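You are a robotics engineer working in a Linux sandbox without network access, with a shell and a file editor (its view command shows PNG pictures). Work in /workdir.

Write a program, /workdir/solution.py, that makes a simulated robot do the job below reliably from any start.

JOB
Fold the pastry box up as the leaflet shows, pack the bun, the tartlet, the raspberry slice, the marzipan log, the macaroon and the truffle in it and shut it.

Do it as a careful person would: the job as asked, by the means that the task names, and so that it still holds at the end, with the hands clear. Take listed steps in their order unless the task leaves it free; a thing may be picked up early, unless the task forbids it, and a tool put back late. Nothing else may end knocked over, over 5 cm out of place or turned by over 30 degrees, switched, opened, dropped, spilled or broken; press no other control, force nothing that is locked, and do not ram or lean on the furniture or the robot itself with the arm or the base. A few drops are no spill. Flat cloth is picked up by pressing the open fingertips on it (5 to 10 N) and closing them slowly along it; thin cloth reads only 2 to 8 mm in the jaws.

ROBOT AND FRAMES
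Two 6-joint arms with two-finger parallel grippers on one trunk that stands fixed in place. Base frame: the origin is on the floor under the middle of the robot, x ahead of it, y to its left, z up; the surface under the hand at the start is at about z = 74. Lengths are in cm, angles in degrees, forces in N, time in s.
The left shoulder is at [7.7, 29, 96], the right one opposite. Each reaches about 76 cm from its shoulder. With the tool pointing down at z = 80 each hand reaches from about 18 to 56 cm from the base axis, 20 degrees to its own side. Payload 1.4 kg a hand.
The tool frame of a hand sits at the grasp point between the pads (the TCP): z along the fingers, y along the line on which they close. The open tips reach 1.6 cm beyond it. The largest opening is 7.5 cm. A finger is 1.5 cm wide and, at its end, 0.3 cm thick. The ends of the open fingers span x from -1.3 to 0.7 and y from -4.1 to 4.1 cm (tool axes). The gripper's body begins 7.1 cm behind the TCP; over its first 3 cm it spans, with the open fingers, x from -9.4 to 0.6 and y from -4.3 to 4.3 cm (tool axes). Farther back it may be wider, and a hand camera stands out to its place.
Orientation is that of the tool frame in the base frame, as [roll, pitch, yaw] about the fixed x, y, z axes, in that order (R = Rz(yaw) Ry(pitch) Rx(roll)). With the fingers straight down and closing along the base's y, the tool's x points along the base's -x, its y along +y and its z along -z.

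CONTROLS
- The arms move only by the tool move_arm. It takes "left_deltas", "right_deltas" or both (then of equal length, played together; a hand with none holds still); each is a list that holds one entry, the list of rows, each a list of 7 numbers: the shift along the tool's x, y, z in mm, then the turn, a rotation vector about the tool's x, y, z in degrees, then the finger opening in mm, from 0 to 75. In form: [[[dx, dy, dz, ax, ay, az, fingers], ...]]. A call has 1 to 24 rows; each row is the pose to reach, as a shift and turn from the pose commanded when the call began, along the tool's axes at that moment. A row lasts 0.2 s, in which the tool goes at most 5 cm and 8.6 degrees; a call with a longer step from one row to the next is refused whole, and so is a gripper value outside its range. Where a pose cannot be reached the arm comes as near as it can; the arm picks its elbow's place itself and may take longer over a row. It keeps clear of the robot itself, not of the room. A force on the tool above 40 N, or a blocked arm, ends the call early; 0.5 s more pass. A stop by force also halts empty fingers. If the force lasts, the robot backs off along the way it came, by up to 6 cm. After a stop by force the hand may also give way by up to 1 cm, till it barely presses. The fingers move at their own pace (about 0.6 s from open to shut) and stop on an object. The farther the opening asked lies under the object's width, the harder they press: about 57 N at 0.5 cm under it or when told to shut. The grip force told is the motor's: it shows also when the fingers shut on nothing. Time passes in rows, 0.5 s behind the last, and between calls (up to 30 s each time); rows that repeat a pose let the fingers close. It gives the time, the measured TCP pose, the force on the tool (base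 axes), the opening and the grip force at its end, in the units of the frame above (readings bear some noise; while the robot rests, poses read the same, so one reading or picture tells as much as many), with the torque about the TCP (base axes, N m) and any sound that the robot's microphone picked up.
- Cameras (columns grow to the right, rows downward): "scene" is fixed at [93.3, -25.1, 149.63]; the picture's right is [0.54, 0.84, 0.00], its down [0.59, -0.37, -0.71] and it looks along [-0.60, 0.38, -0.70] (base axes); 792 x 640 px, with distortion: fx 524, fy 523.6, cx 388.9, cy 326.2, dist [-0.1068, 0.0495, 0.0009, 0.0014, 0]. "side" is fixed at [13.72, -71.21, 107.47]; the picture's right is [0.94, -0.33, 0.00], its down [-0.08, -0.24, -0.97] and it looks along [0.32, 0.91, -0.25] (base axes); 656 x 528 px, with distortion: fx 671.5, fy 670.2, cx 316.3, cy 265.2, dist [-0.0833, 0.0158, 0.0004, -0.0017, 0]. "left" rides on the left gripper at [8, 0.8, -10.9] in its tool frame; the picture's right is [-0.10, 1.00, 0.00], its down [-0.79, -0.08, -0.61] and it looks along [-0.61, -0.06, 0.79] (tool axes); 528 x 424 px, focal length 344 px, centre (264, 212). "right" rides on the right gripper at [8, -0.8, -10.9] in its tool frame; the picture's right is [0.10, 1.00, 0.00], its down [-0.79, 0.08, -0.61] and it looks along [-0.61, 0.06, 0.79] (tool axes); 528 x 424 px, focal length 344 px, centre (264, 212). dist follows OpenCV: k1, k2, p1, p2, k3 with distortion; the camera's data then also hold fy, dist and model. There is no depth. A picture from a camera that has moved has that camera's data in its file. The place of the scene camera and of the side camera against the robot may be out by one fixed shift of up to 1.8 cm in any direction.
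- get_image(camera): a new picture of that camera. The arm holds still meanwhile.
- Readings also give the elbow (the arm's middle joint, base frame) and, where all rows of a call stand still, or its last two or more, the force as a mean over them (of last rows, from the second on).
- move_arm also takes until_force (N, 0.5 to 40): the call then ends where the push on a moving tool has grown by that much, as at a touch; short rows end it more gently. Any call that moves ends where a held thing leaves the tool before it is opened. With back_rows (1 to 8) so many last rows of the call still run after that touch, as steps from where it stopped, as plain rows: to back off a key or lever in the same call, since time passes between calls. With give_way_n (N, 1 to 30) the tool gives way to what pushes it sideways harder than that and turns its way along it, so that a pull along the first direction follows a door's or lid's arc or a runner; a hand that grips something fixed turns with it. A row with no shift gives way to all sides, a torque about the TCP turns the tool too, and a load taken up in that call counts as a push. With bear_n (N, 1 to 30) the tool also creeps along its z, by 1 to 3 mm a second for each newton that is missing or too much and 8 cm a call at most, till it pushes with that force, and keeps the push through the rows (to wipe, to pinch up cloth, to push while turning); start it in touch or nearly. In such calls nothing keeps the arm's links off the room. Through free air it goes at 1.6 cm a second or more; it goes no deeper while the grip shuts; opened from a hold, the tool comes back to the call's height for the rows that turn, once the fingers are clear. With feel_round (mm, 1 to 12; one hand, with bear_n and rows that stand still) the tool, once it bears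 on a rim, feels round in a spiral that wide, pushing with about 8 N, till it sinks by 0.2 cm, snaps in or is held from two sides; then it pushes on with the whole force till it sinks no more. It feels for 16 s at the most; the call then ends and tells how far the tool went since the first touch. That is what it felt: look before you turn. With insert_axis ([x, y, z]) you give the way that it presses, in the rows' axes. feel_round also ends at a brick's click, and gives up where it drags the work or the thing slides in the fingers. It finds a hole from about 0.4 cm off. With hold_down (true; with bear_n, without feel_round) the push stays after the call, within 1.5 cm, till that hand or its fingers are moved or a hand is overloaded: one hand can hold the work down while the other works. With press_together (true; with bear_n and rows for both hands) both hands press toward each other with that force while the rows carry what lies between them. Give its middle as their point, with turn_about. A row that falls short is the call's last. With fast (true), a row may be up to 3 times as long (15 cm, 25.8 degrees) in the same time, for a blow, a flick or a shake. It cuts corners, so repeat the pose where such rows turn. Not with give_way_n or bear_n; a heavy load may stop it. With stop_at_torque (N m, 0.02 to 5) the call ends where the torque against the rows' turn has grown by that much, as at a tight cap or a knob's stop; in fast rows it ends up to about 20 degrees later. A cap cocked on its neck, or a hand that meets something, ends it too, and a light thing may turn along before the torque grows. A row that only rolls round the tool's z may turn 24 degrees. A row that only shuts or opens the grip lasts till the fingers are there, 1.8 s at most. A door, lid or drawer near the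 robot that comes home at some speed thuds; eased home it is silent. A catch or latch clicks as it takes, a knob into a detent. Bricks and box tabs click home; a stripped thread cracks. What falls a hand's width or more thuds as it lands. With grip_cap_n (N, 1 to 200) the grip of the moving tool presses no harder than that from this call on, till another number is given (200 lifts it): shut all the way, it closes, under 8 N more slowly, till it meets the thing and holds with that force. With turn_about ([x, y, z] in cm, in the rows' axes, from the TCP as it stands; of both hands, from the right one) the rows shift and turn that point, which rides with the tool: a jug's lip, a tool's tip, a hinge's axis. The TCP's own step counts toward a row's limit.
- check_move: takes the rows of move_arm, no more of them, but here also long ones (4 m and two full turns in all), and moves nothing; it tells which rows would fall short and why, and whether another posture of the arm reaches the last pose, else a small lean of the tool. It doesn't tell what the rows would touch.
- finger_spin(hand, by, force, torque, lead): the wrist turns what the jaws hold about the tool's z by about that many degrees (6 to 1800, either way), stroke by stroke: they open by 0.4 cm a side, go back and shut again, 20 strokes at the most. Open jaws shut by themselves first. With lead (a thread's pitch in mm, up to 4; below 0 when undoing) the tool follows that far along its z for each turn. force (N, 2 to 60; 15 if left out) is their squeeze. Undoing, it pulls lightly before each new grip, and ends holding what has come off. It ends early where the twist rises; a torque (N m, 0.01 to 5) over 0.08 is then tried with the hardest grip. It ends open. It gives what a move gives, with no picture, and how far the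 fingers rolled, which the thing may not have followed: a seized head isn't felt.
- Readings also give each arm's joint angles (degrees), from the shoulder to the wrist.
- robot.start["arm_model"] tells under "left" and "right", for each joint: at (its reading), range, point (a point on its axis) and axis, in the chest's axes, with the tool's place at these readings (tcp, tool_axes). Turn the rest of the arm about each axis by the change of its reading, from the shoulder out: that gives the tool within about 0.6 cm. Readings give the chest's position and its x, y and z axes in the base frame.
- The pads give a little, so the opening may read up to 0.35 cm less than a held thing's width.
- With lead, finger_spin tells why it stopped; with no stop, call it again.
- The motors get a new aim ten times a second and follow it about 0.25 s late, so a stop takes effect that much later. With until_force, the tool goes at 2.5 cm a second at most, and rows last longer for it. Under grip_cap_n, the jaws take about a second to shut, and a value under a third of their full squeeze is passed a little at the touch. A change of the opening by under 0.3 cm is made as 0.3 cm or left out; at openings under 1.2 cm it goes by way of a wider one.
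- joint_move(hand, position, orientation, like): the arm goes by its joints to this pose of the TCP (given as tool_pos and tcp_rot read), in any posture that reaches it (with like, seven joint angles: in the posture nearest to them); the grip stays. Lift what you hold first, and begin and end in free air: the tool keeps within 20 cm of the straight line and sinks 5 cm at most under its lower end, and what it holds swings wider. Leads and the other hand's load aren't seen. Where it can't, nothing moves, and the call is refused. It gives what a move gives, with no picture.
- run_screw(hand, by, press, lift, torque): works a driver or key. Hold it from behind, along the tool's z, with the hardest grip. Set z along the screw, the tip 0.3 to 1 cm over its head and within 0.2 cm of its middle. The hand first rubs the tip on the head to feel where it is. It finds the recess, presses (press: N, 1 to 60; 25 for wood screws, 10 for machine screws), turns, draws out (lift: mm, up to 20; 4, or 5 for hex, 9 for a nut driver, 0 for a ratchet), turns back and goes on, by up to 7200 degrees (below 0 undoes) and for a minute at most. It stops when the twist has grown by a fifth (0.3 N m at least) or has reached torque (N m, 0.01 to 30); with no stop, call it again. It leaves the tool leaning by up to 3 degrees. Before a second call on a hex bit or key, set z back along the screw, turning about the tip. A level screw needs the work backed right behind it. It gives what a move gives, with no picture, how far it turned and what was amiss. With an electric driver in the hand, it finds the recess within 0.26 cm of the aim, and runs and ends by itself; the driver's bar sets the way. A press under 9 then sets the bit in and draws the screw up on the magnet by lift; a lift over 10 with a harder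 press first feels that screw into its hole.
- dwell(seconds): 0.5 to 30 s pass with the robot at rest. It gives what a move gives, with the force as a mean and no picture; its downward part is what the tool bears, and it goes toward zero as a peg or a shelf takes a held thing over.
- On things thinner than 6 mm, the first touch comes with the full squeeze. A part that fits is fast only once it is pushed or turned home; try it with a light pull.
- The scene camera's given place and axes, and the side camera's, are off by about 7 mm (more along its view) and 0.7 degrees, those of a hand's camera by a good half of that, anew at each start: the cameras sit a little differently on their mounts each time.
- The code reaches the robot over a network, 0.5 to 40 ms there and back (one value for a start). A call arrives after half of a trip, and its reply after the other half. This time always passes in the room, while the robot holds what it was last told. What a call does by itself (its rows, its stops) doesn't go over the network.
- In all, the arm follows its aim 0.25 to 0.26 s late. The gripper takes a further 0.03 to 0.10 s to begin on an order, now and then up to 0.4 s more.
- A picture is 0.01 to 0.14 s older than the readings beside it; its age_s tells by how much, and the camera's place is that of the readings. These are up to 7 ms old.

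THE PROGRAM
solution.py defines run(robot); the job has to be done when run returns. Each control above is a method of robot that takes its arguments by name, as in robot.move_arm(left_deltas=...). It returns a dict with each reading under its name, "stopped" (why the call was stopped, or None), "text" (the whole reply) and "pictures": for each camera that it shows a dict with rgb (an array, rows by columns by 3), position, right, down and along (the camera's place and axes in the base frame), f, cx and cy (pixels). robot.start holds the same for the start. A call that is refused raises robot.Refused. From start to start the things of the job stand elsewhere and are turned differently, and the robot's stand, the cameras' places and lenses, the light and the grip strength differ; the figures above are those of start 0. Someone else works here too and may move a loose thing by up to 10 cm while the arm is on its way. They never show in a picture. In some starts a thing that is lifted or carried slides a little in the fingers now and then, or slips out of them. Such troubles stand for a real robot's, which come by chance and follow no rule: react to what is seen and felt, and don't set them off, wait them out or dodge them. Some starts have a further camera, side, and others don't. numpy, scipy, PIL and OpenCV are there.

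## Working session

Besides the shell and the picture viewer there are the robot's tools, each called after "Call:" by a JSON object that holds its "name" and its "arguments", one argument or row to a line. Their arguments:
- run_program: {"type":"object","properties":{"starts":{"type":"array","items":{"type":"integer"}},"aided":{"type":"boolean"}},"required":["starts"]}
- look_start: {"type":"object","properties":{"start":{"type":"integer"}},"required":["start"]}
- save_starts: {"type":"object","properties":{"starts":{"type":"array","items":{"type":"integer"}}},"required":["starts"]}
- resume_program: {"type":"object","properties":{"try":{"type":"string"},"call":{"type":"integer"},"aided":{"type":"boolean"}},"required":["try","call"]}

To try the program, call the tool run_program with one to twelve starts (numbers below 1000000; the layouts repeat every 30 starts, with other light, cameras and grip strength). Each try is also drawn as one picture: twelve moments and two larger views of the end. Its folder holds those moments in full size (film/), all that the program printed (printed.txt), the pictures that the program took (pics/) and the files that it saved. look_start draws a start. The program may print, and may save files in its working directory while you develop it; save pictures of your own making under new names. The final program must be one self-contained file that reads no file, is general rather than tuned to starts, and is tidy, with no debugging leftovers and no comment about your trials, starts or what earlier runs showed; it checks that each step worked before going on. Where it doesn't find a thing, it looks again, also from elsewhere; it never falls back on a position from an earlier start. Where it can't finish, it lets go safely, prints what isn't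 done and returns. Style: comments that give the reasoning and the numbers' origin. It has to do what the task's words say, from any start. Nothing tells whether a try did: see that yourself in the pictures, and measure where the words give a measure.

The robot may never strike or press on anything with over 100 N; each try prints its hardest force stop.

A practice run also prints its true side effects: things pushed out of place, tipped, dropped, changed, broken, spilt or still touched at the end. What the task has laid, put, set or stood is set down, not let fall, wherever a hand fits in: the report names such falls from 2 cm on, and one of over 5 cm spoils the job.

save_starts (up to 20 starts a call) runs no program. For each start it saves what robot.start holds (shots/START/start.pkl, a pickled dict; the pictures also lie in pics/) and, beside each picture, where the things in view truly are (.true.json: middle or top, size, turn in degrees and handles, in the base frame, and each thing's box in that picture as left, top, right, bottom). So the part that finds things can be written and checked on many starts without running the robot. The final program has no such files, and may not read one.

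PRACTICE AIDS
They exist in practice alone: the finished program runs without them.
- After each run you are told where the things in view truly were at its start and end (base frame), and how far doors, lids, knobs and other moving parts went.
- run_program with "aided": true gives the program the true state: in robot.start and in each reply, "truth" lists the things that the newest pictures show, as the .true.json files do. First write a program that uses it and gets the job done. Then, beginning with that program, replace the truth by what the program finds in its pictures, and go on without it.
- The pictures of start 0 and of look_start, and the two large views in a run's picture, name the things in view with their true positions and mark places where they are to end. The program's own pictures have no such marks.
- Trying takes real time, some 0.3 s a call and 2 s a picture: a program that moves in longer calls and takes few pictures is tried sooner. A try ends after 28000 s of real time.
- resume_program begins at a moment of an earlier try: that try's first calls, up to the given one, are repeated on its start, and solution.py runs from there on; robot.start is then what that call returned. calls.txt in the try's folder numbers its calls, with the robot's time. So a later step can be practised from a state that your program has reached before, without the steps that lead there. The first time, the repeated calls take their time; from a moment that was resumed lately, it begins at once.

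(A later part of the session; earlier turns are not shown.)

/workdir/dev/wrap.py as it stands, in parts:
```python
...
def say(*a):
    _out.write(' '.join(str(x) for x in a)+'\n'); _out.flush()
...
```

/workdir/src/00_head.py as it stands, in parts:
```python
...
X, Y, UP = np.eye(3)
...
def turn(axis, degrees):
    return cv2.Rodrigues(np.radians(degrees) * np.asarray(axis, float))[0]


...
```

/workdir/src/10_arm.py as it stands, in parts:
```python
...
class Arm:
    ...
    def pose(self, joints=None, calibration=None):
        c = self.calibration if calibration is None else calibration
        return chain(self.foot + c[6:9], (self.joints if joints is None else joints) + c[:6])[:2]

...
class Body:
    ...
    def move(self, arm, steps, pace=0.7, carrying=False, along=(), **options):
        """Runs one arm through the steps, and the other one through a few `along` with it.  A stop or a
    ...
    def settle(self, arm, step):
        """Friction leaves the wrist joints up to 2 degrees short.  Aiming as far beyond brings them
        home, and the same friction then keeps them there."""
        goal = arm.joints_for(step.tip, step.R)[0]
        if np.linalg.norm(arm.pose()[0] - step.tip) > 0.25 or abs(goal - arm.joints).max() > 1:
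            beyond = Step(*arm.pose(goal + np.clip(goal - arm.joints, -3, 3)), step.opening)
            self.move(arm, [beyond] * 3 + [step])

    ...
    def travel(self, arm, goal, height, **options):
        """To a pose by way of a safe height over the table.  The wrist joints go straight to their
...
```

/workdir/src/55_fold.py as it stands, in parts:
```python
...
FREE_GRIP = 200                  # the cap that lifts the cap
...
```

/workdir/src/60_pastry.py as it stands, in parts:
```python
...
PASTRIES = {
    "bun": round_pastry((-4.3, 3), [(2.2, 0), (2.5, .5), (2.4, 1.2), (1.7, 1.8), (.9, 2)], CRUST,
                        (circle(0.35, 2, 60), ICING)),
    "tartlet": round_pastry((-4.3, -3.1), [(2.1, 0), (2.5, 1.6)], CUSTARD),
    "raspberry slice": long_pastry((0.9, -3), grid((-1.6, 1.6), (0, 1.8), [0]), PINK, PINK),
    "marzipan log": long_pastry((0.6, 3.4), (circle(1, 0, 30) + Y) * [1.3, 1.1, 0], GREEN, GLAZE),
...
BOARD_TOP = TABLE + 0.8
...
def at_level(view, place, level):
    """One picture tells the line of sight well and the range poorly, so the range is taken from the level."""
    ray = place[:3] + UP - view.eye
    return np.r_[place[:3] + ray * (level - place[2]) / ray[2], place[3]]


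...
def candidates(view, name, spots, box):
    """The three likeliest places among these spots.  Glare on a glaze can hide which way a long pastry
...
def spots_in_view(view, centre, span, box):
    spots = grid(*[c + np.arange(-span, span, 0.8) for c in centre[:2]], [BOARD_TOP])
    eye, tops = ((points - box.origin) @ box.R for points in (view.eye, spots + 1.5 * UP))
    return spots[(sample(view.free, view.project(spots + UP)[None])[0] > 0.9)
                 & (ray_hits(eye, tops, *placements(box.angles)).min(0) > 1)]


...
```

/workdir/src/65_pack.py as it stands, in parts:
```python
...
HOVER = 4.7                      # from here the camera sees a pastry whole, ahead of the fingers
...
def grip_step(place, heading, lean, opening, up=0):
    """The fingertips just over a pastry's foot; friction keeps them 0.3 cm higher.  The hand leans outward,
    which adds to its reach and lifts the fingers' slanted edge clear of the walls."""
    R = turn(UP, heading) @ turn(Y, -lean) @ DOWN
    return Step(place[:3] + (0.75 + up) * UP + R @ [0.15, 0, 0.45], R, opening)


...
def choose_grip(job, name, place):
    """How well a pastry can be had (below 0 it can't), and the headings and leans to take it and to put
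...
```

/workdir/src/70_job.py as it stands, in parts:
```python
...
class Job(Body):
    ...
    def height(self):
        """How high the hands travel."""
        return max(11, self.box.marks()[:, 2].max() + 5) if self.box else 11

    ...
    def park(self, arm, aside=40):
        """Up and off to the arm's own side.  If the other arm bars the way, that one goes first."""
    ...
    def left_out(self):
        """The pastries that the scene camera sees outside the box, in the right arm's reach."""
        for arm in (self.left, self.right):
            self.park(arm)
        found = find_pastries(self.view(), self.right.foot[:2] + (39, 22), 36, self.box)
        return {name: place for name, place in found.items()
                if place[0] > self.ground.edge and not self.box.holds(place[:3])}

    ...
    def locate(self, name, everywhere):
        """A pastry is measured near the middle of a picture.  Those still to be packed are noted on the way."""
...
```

```bash
cd /workdir; cat src/40_calibrate.py; cat dev/x9.py dev/build2.py; grep -n "shortfall" src/*.py
```

```text
# ------------------------------------------------------------------------------------- calibration

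# The joints read up to 5 degrees off, which puts the fingertips 2 cm out.  The flat blank is a good
# target: each picture of it tells where the camera truly was, and a few postures tell the offsets.
REPEAT = np.repeat([0.07, 0.2], 3)      # cm and degrees that the joints' play leaves unexplained


def solve_calibration(arm, sights, place, doubt):
    """The calibration and the blank's place (known within `doubt`) that best explain the sights,
    each of which is a view and its fit.  Also gives each sight's misfit in standard deviations."""
    spread = np.r_[CALIBRATION_SPREAD, doubt]
    weights = [np.linalg.cholesky(np.linalg.inv(np.linalg.inv(fit.information + 1e-3 * np.eye(6))
                                                + np.diag(REPEAT ** 2))).T for _, fit in sights]

    def misfits(x):
        box, rows = Box(place + x[15:]), []
        for (view, fit), weight in zip(sights, weights):
            eye, axes = arm.camera(view.joints, x[:15])
            R = fit.box.R @ box.R.T
            eye, axes = fit.box.origin + R @ (eye - box.origin), R @ axes
            shift = eye - fit.eye + 16 * (axes - fit.axes)[:, 2]
            rows.append(weight @ np.r_[shift, turn_vector(axes @ fit.axes.T)])
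        return np.array(rows)

    x, trust = np.r_[arm.calibration, 0, 0, 0], np.ones(len(sights))
    for round_ in range(6):
        r = misfits(x)
        if round_ > 1:                                    # a picture that was misread loses its say
            trust = 1 / (1 + (r ** 2).mean(1) / 6)
        J = np.array([((misfits(x + 0.01 * e) - r) * trust[:, None]).ravel() / 0.01 for e in np.eye(18)]).T
        x -= np.linalg.solve(J.T @ J + np.diag(spread ** -2.0), J.T @ (r * trust[:, None]).ravel() + x / spread ** 2)
    return x[:15], place + x[15:], np.sqrt((misfits(x) ** 2).mean(1))


def sight_of_box(view, box):
    """Where the camera stood over the box.  Before the calibration the box may show up to 5 cm from
    where it is expected, which is more than a fit feels its way over."""
    options = dict(play=(1.2, 3), roam=0.01, blurs=FAR_BLURS)
    fit = fit_box([view], box, **options)
    return fit if fit.support > 0.75 else max(fit, find_box([view], box, 5.6, 8.4, 0.7, **options), key=merit)


def calibrate_from(arm, views, box, doubt, outliers):
    """Each round reads the pictures anew from where the last one put the camera, so one that is read right
    leads to the others.  Gives the box as they show it, or None if they don't agree."""
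    seen, misfits = box.copy(), np.zeros(0)
    for _ in range(4):
        sights = [(view, sight_of_box(view, seen)) for view in views]
        sights = [(view, fit) for view, fit in sights if fit.support > 0.7 and fit.count > 60]
        if not sights:
            break
        arm.calibration, seen.place, misfits = solve_calibration(arm, sights, box.place, doubt)
        for view in views:
            view.eye, view.axes = arm.camera(view.joints)
    if (misfits < 2.5).sum() >= max(6, len(misfits) - outliers):
        return seen
    arm.calibration = np.zeros(15)


def sighting(arm, target, azimuth, lean, distance, tilt=0):
    """The pose whose camera looks that way at the target, and has it in the clear upper part of its
    picture (26 degrees off the fingers)."""
    R = turn(UP, azimuth) @ turn(X, tilt) @ turn(Y, -lean) @ DOWN
    return Step(target - R @ (distance * np.array([-sin(26), 0, cos(26)]) + arm.camera_place), R, 0)


def in_picture(points):
    """Whether points, given in a hand camera's axes, show in its picture, clear of the hand and its shut fingers."""
    u, v = (points[:, :2] / points[:, 2:]).T
    return (abs(u) < 0.72) & (v > -0.57) & (v < 0.3) & (abs(u) > 0.55 * v + 0.14)


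def calibration_steps(arm, box, count=9):
    """Poses that look at the box and are as unlike in their joint angles as may be, in a short round."""
    steps = [sighting(arm, box.point(-3 * Y), *choice)
             for choice in grid(np.arange(0, 360, 15), (-24, -12, 0, 12), (27, 32), (-28, -14, 0, 14, 28))]
    steps = [step for step in steps
             if arm.margin(step.tip, step.R) > 6 and hand_points(arm, step)[:, 2].min() > TABLE + 9.5]
    if len(steps) < count:
        return []
    q = np.array([arm.joints_for(step.tip, step.R)[0] for step in steps]) * [1, 1, 1, 1, 1.5, 0.5]
    chosen = [np.linalg.norm(q - q.mean(0), axis=1).argmin()]
    while len(chosen) < count:
        chosen.append(np.linalg.norm(q[:, None] - q[chosen], axis=2).min(1).argmax())
    return [steps[k] for k in sorted(chosen, key=lambda k: q[k, 5])]


def main(job): stages(job,'pack','shut')
# build2.py exp run:call ... : several resumes in one file, chosen by the clock
import sys,glob,pickle,base64
src=''.join(open(f).read() for f in sorted(glob.glob('/workdir/src/*.py')))
R={}
for a in sys.argv[2:]:
    run,n=a.split(':'); d=glob.glob(f'/workdir/runs/{run}*')[0]; M=pickle.load(open(d+'/marks.pkl','rb')); log=pickle.load(open(d+'/log.pkl','rb'))
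    if not n.isdigit(): n,b=M[n]
    else:
        n=int(n); D=pickle.loads(max([m for m in M.values() if m[0]<=n],key=lambda m:m[0])[1])
        st=[e for e in log if e[0]==n+1][0][4]; D['T']=[e for e in log if e[0]==n][0][5]; D['box']=(st['place'],st['angles']); D['arms']=st['arms']; b=pickle.dumps(D)
    rep=[e for e in log if e[0]<=n and 'left_tool_pos' in e[3]][-1]
    R[tuple(rep[3]['left_tool_pos'])+tuple(rep[3]['right_tool_pos'])]=(n,base64.b64encode(b).decode()); print('resume',d.split('/')[-1],n,rep[0],[e[1] for e in log if e[0]==n])
code=src+open('/workdir/dev/wrap.py').read()+open('/workdir/dev/xlib.py').read()+f'\nRESUMES={R!r}\n'+'''
_run=run
def run(robot):
    global RESUME
    p=np.r_[robot.start['left_tool_pos'],robot.start['right_tool_pos']]; RESUME=RESUMES[min(RESUMES,key=lambda k:abs(p-k).sum())]; _run(robot)
'''+open(f'/workdir/dev/{sys.argv[1]}.py').read()
compile(code,'s','exec'); open('/workdir/solution.py','w').write(code)
src/65_pack.py:93:    place = np.r_[place[:3] + shift + job.shortfall * (ahead - 0.6 * UP), found[3]]
src/65_pack.py:107:        job.shortfall = np.clip(job.shortfall + 0.7 * np.sign(pushed), -0.7, 1.4)
src/70_job.py:27:        self.shortfall = 0           # how much farther off than they look the pastries have turned out to be
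```

```bash
cd /workdir; cat > dev/x20.py <<'EOF'
def low(arm):
    tip,R=arm.pose(); return tip[2]-0.7*abs(R[2,0])
def main(job):
    arm=job.right; job.robot.verbose=False
    job.pastries=job.left_out(); job.park(job.left)
    for name in ('bun','raspberry slice','macaroon','truffle'):
        place=job.locate(name,True); worth,way,put=choose_grip(job,name,place); width=PASTRIES[name].width
        hover,ahead=grip_step(place,*way,7.5,HOVER),turn(UP,way[0])[:,0]
        job.travel(arm,hover,job.height(),grip_cap_n=FREE_GRIP); job.settle(arm,hover)
        view=job.view(arm)
        options=candidates(view,name,spots_in_view(view,place,2.5,job.box),job.box); found=at_level(view,max(options,key=lambda o:o[0])[2],place[2])
        shift=found[:3]-place[:3]; p0=place
        place=np.r_[place[:3]+shift-np.clip(shift@ahead/2,-.6,.6)*ahead,found[3]]
        at=lambda opening,up=0: grip_step(place,*way,opening,up); wide=min(width+2.6,7.5)
        job.move(arm,[at(wide,HOVER),at(wide,2.5)],0.4); job.settle(arm,at(wide,2.5))
        out=[]
        for up in (0,-.4,-.8,-1.2,-1.6,-2,-1,-.4,0,.4):
            job.move(arm,[at(wide,up)]*2,0.2); out.append('%.1f:%.2f/%.1f/%.0f'%(up,low(arm)-BOARD_TOP,(arm.pose()[0]-at(wide).tip)@ahead,arm.force[2]))
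        say('##',name[:4],'lean',way[1],'lev %.1f shift %.2f'%(p0[2],shift@ahead),'|',*out)
        job.move(arm,[at(wide,2.5),at(wide,HOVER)],0.3)
EOF
python dev/build2.py x20 101_start3017:back 101_start3006:back 101_start3004:back 101_start3012:back 099_start2014:back 099_start2032:back
```

```text
resume 101_start3017 657 656 ['get_image']
resume 101_start3006 560 559 ['get_image']
resume 101_start3004 640 639 ['get_image']
resume 101_start3012 718 717 ['get_image']
resume 099_start2014 706 705 ['get_image']
resume 099_start2032 679 678 ['get_image']
```

Call:
{"name": "resume_program", "arguments": {
  "try": "101_start3017",
  "call": 657,
  "aided": true
}}

```text
start 3017: the program ran to its end; ended at 1692 s after 12 calls; force stops 0; side effects: none; picture: runs/102_start3017/film.png
truly, at the start (base frame, cm): pastry box middle [40.8, 26.6, 74.1], turned -99.0 degrees; bun middle [41.1, -20.9, 75.8], turned 162.0 degrees; pastry box inside top [41.0, 26.6, 74.3], turned -99.0 degrees; tartlet middle [32.0, -17.9, 75.6], turned 162.0 degrees; raspberry slice middle [43.7, -12.8, 75.7], turned 162.0 degrees; marzipan log middle [34.6, -9.8, 75.9], turned 162.0 degrees; macaroon middle [46.4, -4.8, 75.9], turned 162.0 degrees; truffle middle [37.3, -1.7, 75.9], turned 162.0 degrees; pastry box right front ear middle [28.5, 16.8, 74.1], turned to -0.0 degrees (shut 90.0, open 0.0); pastry box right side middle [39.1, 15.2, 74.1], turned to 0.0 degrees (shut 90.0, open 0.0); pastry board middle [39.2, -11.3, 74.4], turned 162.0 degrees; pastry box front wall middle [30.4, 28.2, 74.1], turned to -0.0 degrees (shut 90.0, open 0.0); pastry box wall top middle [27.6, 28.6, 74.1], turned to -0.0 degrees (shut 90.0, open 0.0); pastry box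 inner wall middle [25.0, 29.0, 74.1], turned to 0.0 degrees (shut 90.0, open 0.0); pastry box right back ear middle [49.5, 13.7, 74.1], turned to 0.0 degrees (shut 90.0, open 0.0); pastry box back wall middle [51.3, 25.1, 74.1], turned to -0.0 degrees (shut 90.0, open 0.0)
truly, at the end (base frame, cm): pastry box middle [34.0, 17.2, 74.1], turned 1.0 degrees; bun middle [41.1, -20.9, 75.8], turned 162.0 degrees; pastry box inside top [34.0, 17.4, 74.3], turned 1.0 degrees; tartlet middle [32.0, -17.9, 75.6], turned 162.0 degrees; raspberry slice middle [43.8, -12.9, 75.7], turned 162.0 degrees; marzipan log middle [34.7, -9.8, 75.9], turned 162.0 degrees; macaroon middle [46.5, -4.8, 75.9], turned 162.0 degrees; truffle middle [37.3, -1.8, 75.9], turned 162.0 degrees; pastry box lid flap middle [33.5, 37.4, 90.7], turned to 80.0 degrees (shut 90.0, open 0.0); pastry box left lid wing middle [24.9, 32.3, 84.8], turned to 90.2 degrees (shut 90.0, open 0.0); pastry box lid middle [33.6, 33.8, 83.3], turned to 7.0 degrees (shut 90.0, open 0.0); pastry board middle [39.2, -11.4, 74.4], turned 162.0 degrees; pastry box right lid wing middle [42.2, 32.8, 84.8], turned to 92.5 degrees (shut 90.0, open 0.0); pastry box left back ear middle [27.3, 24.9, 76.6], turned to 89.9 degrees (shut 90.0, open 0.0); pastry box back wall middle [33.7, 27.2, 75.8], turned to 43.4 degrees (shut 90.0, open 0.0); pastry box right back ear middle [40.2, 25.2, 76.5], turned to 90.0 degrees (shut 90.0, open 0.0)
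truly, parts that move: pastry box right front ear turns from 90 (shut) to 0 (open) degrees: -0 at the start, -7.4 to 149.3 on the way, 89.6 at the end; pastry box right side turns from 90 (shut) to 0 (open) degrees: 0 at the start, 0 to 139.7 on the way, 90.5 at the end; pastry box front wall turns from 90 (shut) to 0 (open) degrees: -0 at the start, -1.7 to 91.6 on the way, 89.5 at the end; pastry box wall top turns from 90 (shut) to 0 (open) degrees: -0 at the start, -0.2 to 106.7 on the way, 80.9 at the end; pastry box inner wall turns from 90 (shut) to 0 (open) degrees: 0 at the start, -3.1 to 109 on the way, 98.1 at the end; pastry box right back ear turns from 90 (shut) to 0 (open) degrees: 0 at the start, -7.7 to 152.3 on the way, 90 at the end; pastry box back wall turns from 90 (shut) to 0 (open) degrees: -0 at the start, -0.5 to 43.4 on the way, 43.4 at the end; pastry box left front ear turns from 90 (shut) to 0 (open) degrees: -0 at the start, -1.3 to 148.8 on the way, 89.6 at the end
```

Call:
{"name": "resume_program", "arguments": {
  "try": "101_start3006",
  "call": 560,
  "aided": true
}}

```text
start 3006: the program ran to its end; ended at 1427 s after 4 calls; force stops 0; side effects: none; picture: runs/103_start3006/film.png
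truly, at the start (base frame, cm): pastry box middle [38.5, 13.4, 74.1], turned -102.0 degrees; bun middle [57.1, -29.4, 75.8], turned 174.0 degrees; pastry box inside top [38.6, 13.4, 74.3], turned -102.0 degrees; tartlet middle [47.6, -28.4, 75.6], turned 174.0 degrees; raspberry slice middle [58.0, -20.9, 75.7], turned 174.0 degrees; marzipan log middle [48.4, -20.0, 75.9], turned 174.0 degrees; macaroon middle [58.8, -12.4, 75.9], turned 174.0 degrees; truffle middle [49.2, -11.5, 75.9], turned 174.0 degrees; pastry box right front ear middle [25.6, 4.3, 74.1], turned to -0.0 degrees (shut 90.0, open 0.0); pastry box front wall middle [28.1, 15.5, 74.1], turned to -0.0 degrees (shut 90.0, open 0.0); pastry box wall top middle [25.4, 16.1, 74.1], turned to -0.0 degrees (shut 90.0, open 0.0); pastry box right side middle [36.1, 2.1, 74.1], turned to 0.0 degrees (shut 90.0, open 0.0); pastry box inner wall middle [22.8, 16.6, 74.1], turned to 0.0 degrees (shut 90.0, open 0.0); pastry box right back ear middle [46.4, 0.0, 74.1], turned to 0.0 degrees (shut 90.0, open 0.0); pastry box left front ear middle [30.3, 26.9, 74.1], turned to -0.0 degrees (shut 90.0, open 0.0); pastry box back wall middle [48.8, 11.3, 74.1], turned to -0.0 degrees (shut 90.0, open 0.0)
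truly, at the end (base frame, cm): pastry box middle [34.0, 17.6, 74.1], turned -1.0 degrees; bun middle [57.1, -29.4, 75.8], turned 174.0 degrees; pastry box inside top [34.0, 17.8, 74.3], turned -1.0 degrees; tartlet middle [47.6, -28.4, 75.6], turned 174.0 degrees; raspberry slice middle [58.0, -20.9, 75.7], turned 174.0 degrees; marzipan log middle [48.4, -20.0, 75.9], turned 174.0 degrees; macaroon middle [58.8, -12.4, 75.9], turned 174.0 degrees; truffle middle [49.2, -11.5, 75.9], turned 174.0 degrees; pastry box lid flap middle [34.3, 37.6, 90.8], turned to 79.6 degrees (shut 90.0, open 0.0); pastry box left lid wing middle [25.5, 33.0, 84.8], turned to 87.8 degrees (shut 90.0, open 0.0); pastry box lid middle [34.3, 34.1, 83.4], turned to 7.3 degrees (shut 90.0, open 0.0); pastry board middle [53.2, -20.4, 74.4], turned 174.0 degrees; pastry box right lid wing middle [42.9, 32.7, 84.8], turned to 92.5 degrees (shut 90.0, open 0.0); pastry box left back ear middle [27.6, 25.5, 76.6], turned to 90.0 degrees (shut 90.0, open 0.0); pastry box back wall middle [34.2, 27.5, 75.8], turned to 43.5 degrees (shut 90.0, open 0.0); pastry box right back ear middle [40.5, 25.3, 76.5], turned to 90.0 degrees (shut 90.0, open 0.0)
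truly, parts that move: pastry box right front ear turns from 90 (shut) to 0 (open) degrees: -0 at the start, -5.9 to 149.4 on the way, 89.6 at the end; pastry box front wall turns from 90 (shut) to 0 (open) degrees: -0 at the start, -1.8 to 91.2 on the way, 89.5 at the end; pastry box wall top turns from 90 (shut) to 0 (open) degrees: -0 at the start, -0.1 to 105.5 on the way, 81.2 at the end; pastry box right side turns from 90 (shut) to 0 (open) degrees: 0 at the start, 0 to 138.6 on the way, 91 at the end; pastry box inner wall turns from 90 (shut) to 0 (open) degrees: 0 at the start, -3.1 to 108.5 on the way, 97.9 at the end; pastry box right back ear turns from 90 (shut) to 0 (open) degrees: 0 at the start, -6.1 to 151.9 on the way, 90 at the end; pastry box left front ear turns from 90 (shut) to 0 (open) degrees: -0 at the start, -6.4 to 148.2 on the way, 89.6 at the end; pastry box back wall turns from 90 (shut) to 0 (open) degrees: -0 at the start, -1.1 to 43.5 on the way, 43.5 at the end
```

Call:
{"name": "resume_program", "arguments": {
  "try": "101_start3012",
  "call": 718,
  "aided": true
}}

```text
start 3012: the program ran to its end; ended at 1823 s after 14 calls; force stops 2, the hardest at 40 N; side effects: none; picture: runs/104_start3012/film.png
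truly, at the start (base frame, cm): pastry box middle [40.7, 25.4, 74.1], turned -108.0 degrees; bun middle [37.6, -19.6, 75.8], turned 166.0 degrees; pastry box inside top [40.8, 25.3, 74.3], turned -108.0 degrees; tartlet middle [28.3, -17.3, 75.6], turned 166.0 degrees; raspberry slice middle [39.7, -11.4, 75.7], turned 166.0 degrees; marzipan log middle [30.4, -9.0, 75.9], turned 166.0 degrees; macaroon middle [41.8, -3.2, 75.9], turned 166.0 degrees; truffle middle [32.5, -0.8, 75.9], turned 166.0 degrees; pastry board middle [35.0, -10.2, 74.4], turned 166.0 degrees; pastry box right front ear middle [26.9, 17.6, 74.1], turned to -0.0 degrees (shut 90.0, open 0.0); pastry box right side middle [37.2, 14.3, 74.1], turned to 0.0 degrees (shut 90.0, open 0.0); pastry box front wall middle [30.6, 28.6, 74.1], turned to -0.0 degrees (shut 90.0, open 0.0); pastry box wall top middle [28.0, 29.4, 74.1], turned to -0.0 degrees (shut 90.0, open 0.0); pastry box right back ear middle [47.2, 11.2, 74.1], turned to 0.0 degrees (shut 90.0, open 0.0); pastry box inner wall middle [25.4, 30.2, 74.1], turned to 0.0 degrees (shut 90.0, open 0.0); pastry box back wall middle [50.8, 22.1, 74.1], turned to -0.0 degrees (shut 90.0, open 0.0)
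truly, at the end (base frame, cm): pastry box middle [35.6, 16.5, 74.1], turned -1.0 degrees; bun middle [37.6, -19.6, 75.8], turned 166.0 degrees; pastry box inside top [35.6, 16.6, 74.3], turned -1.0 degrees; tartlet middle [28.3, -17.3, 75.6], turned 166.0 degrees; raspberry slice middle [39.7, -11.4, 75.7], turned 166.0 degrees; marzipan log middle [30.4, -9.0, 75.9], turned 166.0 degrees; macaroon middle [41.8, -3.2, 75.9], turned 166.0 degrees; truffle middle [32.5, -0.8, 75.9], turned 166.0 degrees; pastry box lid flap middle [36.0, 36.7, 90.7], turned to 79.1 degrees (shut 90.0, open 0.0); pastry box left lid wing middle [27.2, 32.0, 84.7], turned to 90.8 degrees (shut 90.0, open 0.0); pastry box lid middle [35.9, 33.0, 83.3], turned to 6.6 degrees (shut 90.0, open 0.0); pastry board middle [35.0, -10.2, 74.4], turned 166.0 degrees; pastry box right lid wing middle [44.5, 31.7, 84.7], turned to 92.0 degrees (shut 90.0, open 0.0); pastry box left back ear middle [29.3, 24.4, 76.6], turned to 90.0 degrees (shut 90.0, open 0.0); pastry box back wall middle [35.8, 26.4, 75.8], turned to 43.2 degrees (shut 90.0, open 0.0); pastry box wall top middle [35.5, 8.6, 79.0], turned to 81.0 degrees (shut 90.0, open 0.0)
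truly, parts that move: pastry box right front ear turns from 90 (shut) to 0 (open) degrees: -0 at the start, -7.9 to 149.2 on the way, 89.6 at the end; pastry box right side turns from 90 (shut) to 0 (open) degrees: 0 at the start, 0 to 139.9 on the way, 90.2 at the end; pastry box front wall turns from 90 (shut) to 0 (open) degrees: -0 at the start, -1.6 to 90.8 on the way, 89.5 at the end; pastry box wall top turns from 90 (shut) to 0 (open) degrees: -0 at the start, -0.3 to 108.1 on the way, 81 at the end; pastry box right back ear turns from 90 (shut) to 0 (open) degrees: 0 at the start, -8.1 to 152.8 on the way, 90 at the end; pastry box inner wall turns from 90 (shut) to 0 (open) degrees: 0 at the start, -3.2 to 108.8 on the way, 98.1 at the end; pastry box back wall turns from 90 (shut) to 0 (open) degrees: -0 at the start, -1.2 to 43.2 on the way, 43.2 at the end; pastry box left side turns from 90 (shut) to 0 (open) degrees: 0 at the start, 0 to 136.5 on the way, 89.8 at the end
```

Call:
{"name": "resume_program", "arguments": {
  "try": "099_start2014",
  "call": 706,
  "aided": true
}}

```text
start 2014: the program ran to its end; ended at 1754 s after 14 calls; force stops 2, the hardest at 40 N; side effects: none; picture: runs/105_start2014/film.png
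truly, at the start (base frame, cm): pastry box middle [43.9, 24.2, 74.1], turned -102.0 degrees; bun middle [55.9, 1.2, 75.8], turned -86.0 degrees; pastry box inside top [44.0, 24.2, 74.3], turned -102.0 degrees; tartlet middle [56.5, -8.4, 75.6], turned -86.0 degrees; raspberry slice middle [47.4, 0.7, 75.7], turned -86.0 degrees; marzipan log middle [48.1, -8.9, 75.9], turned -86.0 degrees; macaroon middle [39.0, 0.1, 75.9], turned -86.0 degrees; truffle middle [39.6, -9.5, 75.9], turned -86.0 degrees; pastry box right front ear middle [31.0, 15.1, 74.1], turned to -0.0 degrees (shut 90.0, open 0.0); pastry board middle [47.8, -4.1, 74.4], turned -86.0 degrees; pastry box wall top middle [30.9, 27.0, 74.1], turned to -0.0 degrees (shut 90.0, open 0.0); pastry box inner wall middle [28.2, 27.5, 74.1], turned to -0.0 degrees (shut 90.0, open 0.0); pastry box front wall middle [33.5, 26.4, 74.1], turned to -0.0 degrees (shut 90.0, open 0.0); pastry box right side middle [41.5, 12.9, 74.1], turned to 0.0 degrees (shut 90.0, open 0.0); pastry box left front ear middle [35.8, 37.7, 74.1], turned to -0.0 degrees (shut 90.0, open 0.0); pastry box right back ear middle [51.8, 10.7, 74.1], turned to 0.0 degrees (shut 90.0, open 0.0)
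truly, at the end (base frame, cm): pastry box middle [35.9, 16.8, 74.1], turned 1.0 degrees; bun middle [55.9, 1.1, 75.8], turned -87.0 degrees; pastry box inside top [35.9, 17.0, 74.3], turned 1.0 degrees; tartlet middle [56.5, -8.5, 75.6], turned -87.0 degrees; raspberry slice middle [47.5, 0.6, 75.7], turned -87.0 degrees; marzipan log middle [48.0, -9.0, 75.9], turned -87.0 degrees; macaroon middle [39.0, 0.1, 75.9], turned -87.0 degrees; truffle middle [39.5, -9.5, 75.9], turned -87.0 degrees; pastry box lid flap middle [35.5, 36.8, 90.8], turned to 79.7 degrees (shut 90.0, open 0.0); pastry board middle [47.7, -4.2, 74.4], turned -87.0 degrees; pastry box left lid wing middle [26.9, 31.9, 84.8], turned to 89.5 degrees (shut 90.0, open 0.0); pastry box wall top middle [36.1, 8.9, 79.0], turned to 81.0 degrees (shut 90.0, open 0.0); pastry box front wall middle [36.1, 8.6, 76.6], turned to 89.5 degrees (shut 90.0, open 0.0); pastry box inner wall middle [36.1, 9.3, 76.7], turned to 98.0 degrees (shut 90.0, open 0.0); pastry box lid middle [35.6, 33.3, 83.4], turned to 7.3 degrees (shut 90.0, open 0.0); pastry box left front ear middle [29.8, 8.8, 76.5], turned to 89.6 degrees (shut 90.0, open 0.0)
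truly, parts that move: pastry box right front ear turns from 90 (shut) to 0 (open) degrees: -0 at the start, -8.4 to 149.2 on the way, 89.6 at the end; pastry box wall top turns from 90 (shut) to 0 (open) degrees: -0 at the start, -0.2 to 107 on the way, 81 at the end; pastry box inner wall turns from 90 (shut) to 0 (open) degrees: -0 at the start, -2.7 to 108.4 on the way, 98 at the end; pastry box front wall turns from 90 (shut) to 0 (open) degrees: -0 at the start, -2.6 to 90.7 on the way, 89.5 at the end; pastry box right side turns from 90 (shut) to 0 (open) degrees: 0 at the start, 0 to 138.5 on the way, 88.7 at the end; pastry box left front ear turns from 90 (shut) to 0 (open) degrees: -0 at the start, -5.4 to 148.5 on the way, 89.6 at the end; pastry box right back ear turns from 90 (shut) to 0 (open) degrees: 0 at the start, -8.3 to 152.5 on the way, 90 at the end; pastry box left side turns from 90 (shut) to 0 (open) degrees: 0 at the start, 0 to 138.3 on the way, 90.2 at the end
```

```bash
cd /workdir; for d in runs/10[2-9]_*; do echo $d; grep -E '^##|^!!' $d/out.txt; done
```

```text
runs/102_start3017
!!Traceback (most recent call last):
runs/103_start3006
!!Traceback (most recent call last):
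runs/104_start3012
!!Traceback (most recent call last):
runs/105_start2014
!!Traceback (most recent call last):
```

```bash
cd /workdir; for d in runs/10[2-5]_*; do echo $d; tail -n 8 $d/out.txt | cut -c1-200; done
```

```text
runs/102_start3017
  File "solution.py", line 2502, in main
    place=job.locate(name,True); worth,way,put=choose_grip(job,name,place); width=PASTRIES[name].width
  File "solution.py", line 2442, in g
    if after: after(out,*a,**k)
              ~~~~~^^^^^^^^^^^^
TypeError: <lambda>() takes 3 positional arguments but 4 were given

END 669 None
runs/103_start3006
  File "solution.py", line 2502, in main
    place=job.locate(name,True); worth,way,put=choose_grip(job,name,place); width=PASTRIES[name].width
  File "solution.py", line 2442, in g
    if after: after(out,*a,**k)
              ~~~~~^^^^^^^^^^^^
TypeError: <lambda>() takes 3 positional arguments but 4 were given

END 564 None
runs/104_start3012
  File "solution.py", line 2502, in main
    place=job.locate(name,True); worth,way,put=choose_grip(job,name,place); width=PASTRIES[name].width
  File "solution.py", line 2442, in g
    if after: after(out,*a,**k)
              ~~~~~^^^^^^^^^^^^
TypeError: <lambda>() takes 3 positional arguments but 4 were given

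END 732 None
runs/105_start2014
  File "solution.py", line 2502, in main
    place=job.locate(name,True); worth,way,put=choose_grip(job,name,place); width=PASTRIES[name].width
  File "solution.py", line 2442, in g
    if after: after(out,*a,**k)
              ~~~~~^^^^^^^^^^^^
TypeError: <lambda>() takes 3 positional arguments but 4 were given

END 720 None
```

```bash
cd /workdir; sed -i 's/job.locate(name,True)/job.locate(name,everywhere=True)/' dev/x20.py; python dev/build2.py x20 101_start3017:back 101_start3006:back 101_start3012:back 099_start2014:back >/dev/null
```

```text
(no output)
```

Call:
{"name": "resume_program", "arguments": {
  "try": "101_start3017",
  "call": 657,
  "aided": true
}}

```text
start 3017: the program ran to its end; ended at 1788 s after 83 calls; force stops 0; side effects: none; picture: runs/106_start3017/film.png
truly, at the start (base frame, cm): pastry box middle [40.8, 26.6, 74.1], turned -99.0 degrees; bun middle [41.1, -20.9, 75.8], turned 162.0 degrees; pastry box inside top [41.0, 26.6, 74.3], turned -99.0 degrees; tartlet middle [32.0, -17.9, 75.6], turned 162.0 degrees; raspberry slice middle [43.7, -12.8, 75.7], turned 162.0 degrees; marzipan log middle [34.6, -9.8, 75.9], turned 162.0 degrees; macaroon middle [46.4, -4.8, 75.9], turned 162.0 degrees; truffle middle [37.3, -1.7, 75.9], turned 162.0 degrees; pastry box right front ear middle [28.5, 16.8, 74.1], turned to -0.0 degrees (shut 90.0, open 0.0); pastry box right side middle [39.1, 15.2, 74.1], turned to 0.0 degrees (shut 90.0, open 0.0); pastry board middle [39.2, -11.3, 74.4], turned 162.0 degrees; pastry box front wall middle [30.4, 28.2, 74.1], turned to -0.0 degrees (shut 90.0, open 0.0); pastry box wall top middle [27.6, 28.6, 74.1], turned to -0.0 degrees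 (shut 90.0, open 0.0); pastry box inner wall middle [25.0, 29.0, 74.1], turned to 0.0 degrees (shut 90.0, open 0.0); pastry box right back ear middle [49.5, 13.7, 74.1], turned to 0.0 degrees (shut 90.0, open 0.0); pastry box back wall middle [51.3, 25.1, 74.1], turned to -0.0 degrees (shut 90.0, open 0.0)
truly, at the end (base frame, cm): pastry box middle [34.0, 17.2, 74.1], turned 1.0 degrees; bun middle [41.1, -20.9, 75.8], turned 162.0 degrees; pastry box inside top [34.0, 17.4, 74.3], turned 1.0 degrees; tartlet middle [32.0, -17.9, 75.6], turned 162.0 degrees; raspberry slice middle [43.8, -12.9, 75.7], turned 162.0 degrees; marzipan log middle [34.7, -9.8, 75.9], turned 162.0 degrees; macaroon middle [46.5, -4.8, 75.9], turned 162.0 degrees; truffle middle [37.4, -1.8, 75.9], turned 162.0 degrees; pastry board middle [39.2, -11.4, 74.4], turned 162.0 degrees; pastry box wall top middle [34.2, 9.4, 79.0], turned to 80.9 degrees (shut 90.0, open 0.0); pastry box front wall middle [34.2, 9.1, 76.6], turned to 89.5 degrees (shut 90.0, open 0.0); pastry box inner wall middle [34.2, 9.8, 76.7], turned to 98.1 degrees (shut 90.0, open 0.0); pastry box lid flap middle [33.5, 37.4, 90.7], turned to 80.0 degrees (shut 90.0, open 0.0); pastry box left lid wing middle [24.9, 32.3, 84.8], turned to 90.2 degrees (shut 90.0, open 0.0); pastry box lid middle [33.6, 33.8, 83.3], turned to 7.0 degrees (shut 90.0, open 0.0); pastry box right side middle [43.1, 17.5, 76.6], turned to 90.5 degrees (shut 90.0, open 0.0)
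truly, parts that move: pastry box right front ear turns from 90 (shut) to 0 (open) degrees: -0 at the start, -0 to -0 on the way, -0 at the end; pastry box right side turns from 90 (shut) to 0 (open) degrees: 0 at the start, 0 to 90.5 on the way, 90.5 at the end; pastry box front wall turns from 90 (shut) to 0 (open) degrees: -0 at the start, -0 to 89.5 on the way, 89.5 at the end; pastry box wall top turns from 90 (shut) to 0 (open) degrees: -0 at the start, -0 to 80.9 on the way, 80.9 at the end; pastry box inner wall turns from 90 (shut) to 0 (open) degrees: 0 at the start, 0 to 98.1 on the way, 98.1 at the end; pastry box right back ear turns from 90 (shut) to 0 (open) degrees: 0 at the start, 0 to 90 on the way, 90 at the end; pastry box back wall turns from 90 (shut) to 0 (open) degrees: -0 at the start, -0 to 43.4 on the way, 43.4 at the end; pastry box left lid wing turns from 90 (shut) to 0 (open) degrees: 90.2 at the start, 90.2 to 90.2 on the way, 90.2 at the end
```

```bash
cd /workdir; for d in runs/106_*; do echo $d; grep -E -A6 '^##|^!!' $d/out.txt | grep -v '^>>'; done
```

```text
runs/106_start3017
## bun lean 22 lev 74.8 shift -0.10 | 0.0:0.16/0.2/1 -0.4:-0.27/0.2/0 -0.8:-0.63/0.3/1 -1.2:-0.74/0.3/4 -1.6:-0.77/0.3/8 -2.0:-0.80/0.3/11 -1.0:-0.71/0.3/2 -0.4:-0.65/0.1/-2 0.0:-0.21/-0.0/-4 0.4:0.14/-0.1/-2
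## rasp lean 22 lev 74.8 shift -0.42 | 0.0:0.21/0.1/1 -0.4:-0.22/0.1/1 -0.8:-0.56/0.1/0 -1.2:-0.58/0.1/4 -1.6:-0.61/0.1/6 -2.0:-0.66/0.1/8 -1.0:-0.60/0.1/3 -0.4:-0.57/0.1/-1 0.0:-0.37/-0.1/-2 0.4:-0.01/-0.1/-1
## maca lean 34 lev 74.8 shift -0.72 | 0.0:0.20/0.3/1 -0.4:-0.31/0.2/1 -0.8:-0.61/0.3/2 -1.2:-0.64/0.4/3 -1.6:-0.67/0.5/5 -2.0:-0.73/0.8/10 -1.0:-0.62/0.8/-1 -0.4:-0.59/0.4/-1 0.0:-0.42/0.1/-2 0.4:-0.15/-0.0/0
## truf lean 34 lev 74.8 shift 0.06 | 0.0:0.12/0.2/3 -0.4:-0.32/0.2/1 -0.8:-0.54/0.3/3 -1.2:-0.56/0.5/4 -1.6:-0.60/0.7/5 -2.0:-0.62/0.9/8 -1.0:-0.55/0.9/2 -0.4:-0.52/0.5/-0 0.0:-0.32/0.1/-0 0.4:0.01/0.0/0
END 740 1787.6
```

Call:
{"name": "resume_program", "arguments": {
  "try": "101_start3006",
  "call": 560,
  "aided": true
}}

```text
start 3006: the program ran to its end; ended at 1520 s after 76 calls; force stops 0; side effects: none; picture: runs/107_start3006/film.png
truly, at the start (base frame, cm): pastry box middle [38.5, 13.4, 74.1], turned -102.0 degrees; bun middle [57.1, -29.4, 75.8], turned 174.0 degrees; pastry box inside top [38.6, 13.4, 74.3], turned -102.0 degrees; tartlet middle [47.6, -28.4, 75.6], turned 174.0 degrees; raspberry slice middle [58.0, -20.9, 75.7], turned 174.0 degrees; marzipan log middle [48.4, -20.0, 75.9], turned 174.0 degrees; macaroon middle [58.8, -12.4, 75.9], turned 174.0 degrees; truffle middle [49.2, -11.5, 75.9], turned 174.0 degrees; pastry box right front ear middle [25.6, 4.3, 74.1], turned to -0.0 degrees (shut 90.0, open 0.0); pastry box front wall middle [28.1, 15.5, 74.1], turned to -0.0 degrees (shut 90.0, open 0.0); pastry box wall top middle [25.4, 16.1, 74.1], turned to -0.0 degrees (shut 90.0, open 0.0); pastry box right side middle [36.1, 2.1, 74.1], turned to 0.0 degrees (shut 90.0, open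 0.0); pastry box inner wall middle [22.8, 16.6, 74.1], turned to 0.0 degrees (shut 90.0, open 0.0); pastry box right back ear middle [46.4, 0.0, 74.1], turned to 0.0 degrees (shut 90.0, open 0.0); pastry box left front ear middle [30.3, 26.9, 74.1], turned to -0.0 degrees (shut 90.0, open 0.0); pastry box back wall middle [48.8, 11.3, 74.1], turned to -0.0 degrees (shut 90.0, open 0.0)
truly, at the end (base frame, cm): pastry box middle [34.0, 17.6, 74.1], turned -1.0 degrees; bun middle [57.2, -29.4, 75.8], turned 174.0 degrees; pastry box inside top [34.0, 17.8, 74.3], turned -1.0 degrees; tartlet middle [47.6, -28.4, 75.6], turned 174.0 degrees; raspberry slice middle [58.0, -20.9, 75.7], turned 174.0 degrees; marzipan log middle [48.4, -20.0, 75.9], turned 174.0 degrees; macaroon middle [58.8, -12.4, 75.9], turned 174.0 degrees; truffle middle [48.4, -14.4, 75.9], turned 175.0 degrees; pastry board middle [53.2, -20.4, 74.4], turned 174.0 degrees; pastry box lid flap middle [34.3, 37.6, 90.8], turned to 79.6 degrees (shut 90.0, open 0.0); pastry box left lid wing middle [25.5, 33.0, 84.8], turned to 87.8 degrees (shut 90.0, open 0.0); pastry box lid middle [34.3, 34.1, 83.4], turned to 7.3 degrees (shut 90.0, open 0.0); pastry box right lid wing middle [42.9, 32.7, 84.8], turned to 92.5 degrees (shut 90.0, open 0.0); pastry box wall top middle [33.9, 9.8, 79.0], turned to 81.2 degrees (shut 90.0, open 0.0); pastry box front wall middle [33.9, 9.4, 76.6], turned to 89.5 degrees (shut 90.0, open 0.0); pastry box inner wall middle [33.9, 10.1, 76.7], turned to 97.9 degrees (shut 90.0, open 0.0)
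truly, parts that move: pastry box right front ear turns from 90 (shut) to 0 (open) degrees: -0 at the start, -0 to -0 on the way, -0 at the end; pastry box front wall turns from 90 (shut) to 0 (open) degrees: -0 at the start, -0 to 89.5 on the way, 89.5 at the end; pastry box wall top turns from 90 (shut) to 0 (open) degrees: -0 at the start, -0 to 81.2 on the way, 81.2 at the end; pastry box right side turns from 90 (shut) to 0 (open) degrees: 0 at the start, 0 to 0 on the way, 0 at the end; pastry box inner wall turns from 90 (shut) to 0 (open) degrees: 0 at the start, 0 to 97.9 on the way, 97.9 at the end; pastry box right back ear turns from 90 (shut) to 0 (open) degrees: 0 at the start, 0 to 90 on the way, 90 at the end; pastry box left front ear turns from 90 (shut) to 0 (open) degrees: -0 at the start, -0 to 89.6 on the way, 89.6 at the end; pastry box back wall turns from 90 (shut) to 0 (open) degrees: -0 at the start, -0 to 43.5 on the way, 43.5 at the end
```

Call:
{"name": "resume_program", "arguments": {
  "try": "101_start3012",
  "call": 718,
  "aided": true
}}

```text
start 3012: the program ran to its end; ended at 1915 s after 83 calls; force stops 0; side effects: none; picture: runs/108_start3012/film.png
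truly, at the start (base frame, cm): pastry box middle [40.7, 25.4, 74.1], turned -108.0 degrees; bun middle [37.6, -19.6, 75.8], turned 166.0 degrees; pastry box inside top [40.8, 25.3, 74.3], turned -108.0 degrees; tartlet middle [28.3, -17.3, 75.6], turned 166.0 degrees; raspberry slice middle [39.7, -11.4, 75.7], turned 166.0 degrees; marzipan log middle [30.4, -9.0, 75.9], turned 166.0 degrees; macaroon middle [41.8, -3.2, 75.9], turned 166.0 degrees; truffle middle [32.5, -0.8, 75.9], turned 166.0 degrees; pastry board middle [35.0, -10.2, 74.4], turned 166.0 degrees; pastry box right front ear middle [26.9, 17.6, 74.1], turned to -0.0 degrees (shut 90.0, open 0.0); pastry box right side middle [37.2, 14.3, 74.1], turned to 0.0 degrees (shut 90.0, open 0.0); pastry box front wall middle [30.6, 28.6, 74.1], turned to -0.0 degrees (shut 90.0, open 0.0); pastry box wall top middle [28.0, 29.4, 74.1], turned to -0.0 degrees (shut 90.0, open 0.0); pastry box right back ear middle [47.2, 11.2, 74.1], turned to 0.0 degrees (shut 90.0, open 0.0); pastry box inner wall middle [25.4, 30.2, 74.1], turned to 0.0 degrees (shut 90.0, open 0.0); pastry box back wall middle [50.8, 22.1, 74.1], turned to -0.0 degrees (shut 90.0, open 0.0)
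truly, at the end (base frame, cm): pastry box middle [35.6, 16.5, 74.1], turned -1.0 degrees; bun middle [37.9, -19.3, 75.8], turned 166.0 degrees; pastry box inside top [35.6, 16.6, 74.3], turned -1.0 degrees; tartlet middle [28.6, -17.0, 75.6], turned 166.0 degrees; raspberry slice middle [40.0, -11.1, 75.7], turned 166.0 degrees; marzipan log middle [30.7, -8.7, 75.9], turned 166.0 degrees; macaroon middle [42.1, -2.9, 75.9], turned 166.0 degrees; truffle middle [32.8, -0.5, 75.9], turned 166.0 degrees; pastry board middle [35.4, -9.9, 74.4], turned 166.0 degrees; pastry box wall top middle [35.5, 8.6, 79.0], turned to 81.0 degrees (shut 90.0, open 0.0); pastry box front wall middle [35.5, 8.3, 76.6], turned to 89.5 degrees (shut 90.0, open 0.0); pastry box inner wall middle [35.5, 9.0, 76.7], turned to 98.1 degrees (shut 90.0, open 0.0); pastry box lid flap middle [36.0, 36.7, 90.7], turned to 79.1 degrees (shut 90.0, open 0.0); pastry box left lid wing middle [27.2, 32.0, 84.7], turned to 90.8 degrees (shut 90.0, open 0.0); pastry box left side middle [26.4, 16.6, 76.6], turned to 89.8 degrees (shut 90.0, open 0.0); pastry box lid middle [35.9, 33.0, 83.3], turned to 6.6 degrees (shut 90.0, open 0.0)
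truly, parts that move: pastry box right front ear turns from 90 (shut) to 0 (open) degrees: -0 at the start, -0 to -0 on the way, -0 at the end; pastry box right side turns from 90 (shut) to 0 (open) degrees: 0 at the start, 0 to 90.2 on the way, 90.2 at the end; pastry box front wall turns from 90 (shut) to 0 (open) degrees: -0 at the start, -0 to 89.5 on the way, 89.5 at the end; pastry box wall top turns from 90 (shut) to 0 (open) degrees: -0 at the start, -0 to 81 on the way, 81 at the end; pastry box right back ear turns from 90 (shut) to 0 (open) degrees: 0 at the start, 0 to 90 on the way, 90 at the end; pastry box inner wall turns from 90 (shut) to 0 (open) degrees: 0 at the start, 0 to 98.1 on the way, 98.1 at the end; pastry box back wall turns from 90 (shut) to 0 (open) degrees: -0 at the start, -0 to 43.2 on the way, 43.2 at the end; pastry box left lid wing turns from 90 (shut) to 0 (open) degrees: 90.8 at the start, 90.8 to 90.8 on the way, 90.8 at the end
```

Call:
{"name": "resume_program", "arguments": {
  "try": "099_start2014",
  "call": 706,
  "aided": true
}}

```text
start 2014: the program ran to its end; ended at 1843 s after 83 calls; force stops 0; side effects: none; picture: runs/109_start2014/film.png
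truly, at the start (base frame, cm): pastry box middle [43.9, 24.2, 74.1], turned -102.0 degrees; bun middle [55.9, 1.2, 75.8], turned -86.0 degrees; pastry box inside top [44.0, 24.2, 74.3], turned -102.0 degrees; tartlet middle [56.5, -8.4, 75.6], turned -86.0 degrees; raspberry slice middle [47.4, 0.7, 75.7], turned -86.0 degrees; marzipan log middle [48.1, -8.9, 75.9], turned -86.0 degrees; macaroon middle [39.0, 0.1, 75.9], turned -86.0 degrees; truffle middle [39.6, -9.5, 75.9], turned -86.0 degrees; pastry box right front ear middle [31.0, 15.1, 74.1], turned to -0.0 degrees (shut 90.0, open 0.0); pastry board middle [47.8, -4.1, 74.4], turned -86.0 degrees; pastry box wall top middle [30.9, 27.0, 74.1], turned to -0.0 degrees (shut 90.0, open 0.0); pastry box inner wall middle [28.2, 27.5, 74.1], turned to -0.0 degrees (shut 90.0, open 0.0); pastry box front wall middle [33.5, 26.4, 74.1], turned to -0.0 degrees (shut 90.0, open 0.0); pastry box right side middle [41.5, 12.9, 74.1], turned to 0.0 degrees (shut 90.0, open 0.0); pastry box left front ear middle [35.8, 37.7, 74.1], turned to -0.0 degrees (shut 90.0, open 0.0); pastry box right back ear middle [51.8, 10.7, 74.1], turned to 0.0 degrees (shut 90.0, open 0.0)
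truly, at the end (base frame, cm): pastry box middle [35.9, 16.8, 74.1], turned 1.0 degrees; bun middle [56.0, 1.1, 75.8], turned -87.0 degrees; pastry box inside top [35.9, 17.0, 74.3], turned 1.0 degrees; tartlet middle [56.5, -8.5, 75.6], turned -87.0 degrees; raspberry slice middle [47.5, 0.6, 75.7], turned -87.0 degrees; marzipan log middle [48.1, -9.0, 75.9], turned -87.0 degrees; macaroon middle [39.0, 0.1, 75.9], turned -87.0 degrees; truffle middle [39.6, -9.5, 75.9], turned -87.0 degrees; pastry board middle [47.8, -4.2, 74.4], turned -87.0 degrees; pastry box lid flap middle [35.5, 36.8, 90.8], turned to 79.7 degrees (shut 90.0, open 0.0); pastry box wall top middle [36.1, 8.9, 79.0], turned to 81.0 degrees (shut 90.0, open 0.0); pastry box left lid wing middle [26.9, 31.9, 84.8], turned to 89.5 degrees (shut 90.0, open 0.0); pastry box front wall middle [36.1, 8.6, 76.6], turned to 89.5 degrees (shut 90.0, open 0.0); pastry box inner wall middle [36.1, 9.3, 76.7], turned to 98.0 degrees (shut 90.0, open 0.0); pastry box lid middle [35.6, 33.3, 83.4], turned to 7.3 degrees (shut 90.0, open 0.0); pastry box right lid wing middle [44.2, 32.2, 84.8], turned to 91.0 degrees (shut 90.0, open 0.0)
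truly, parts that move: pastry box right front ear turns from 90 (shut) to 0 (open) degrees: -0 at the start, -0 to -0 on the way, -0 at the end; pastry box wall top turns from 90 (shut) to 0 (open) degrees: -0 at the start, -0 to 81 on the way, 81 at the end; pastry box inner wall turns from 90 (shut) to 0 (open) degrees: -0 at the start, -0 to 98 on the way, 98 at the end; pastry box front wall turns from 90 (shut) to 0 (open) degrees: -0 at the start, -0 to 89.5 on the way, 89.5 at the end; pastry box right side turns from 90 (shut) to 0 (open) degrees: 0 at the start, 0 to 88.7 on the way, 88.7 at the end; pastry box left front ear turns from 90 (shut) to 0 (open) degrees: -0 at the start, -0 to -0 on the way, -0 at the end; pastry box right back ear turns from 90 (shut) to 0 (open) degrees: 0 at the start, 0 to 90 on the way, 90 at the end; pastry box left lid wing turns from 90 (shut) to 0 (open) degrees: 89.5 at the start, 89.5 to 89.5 on the way, 89.5 at the end
```

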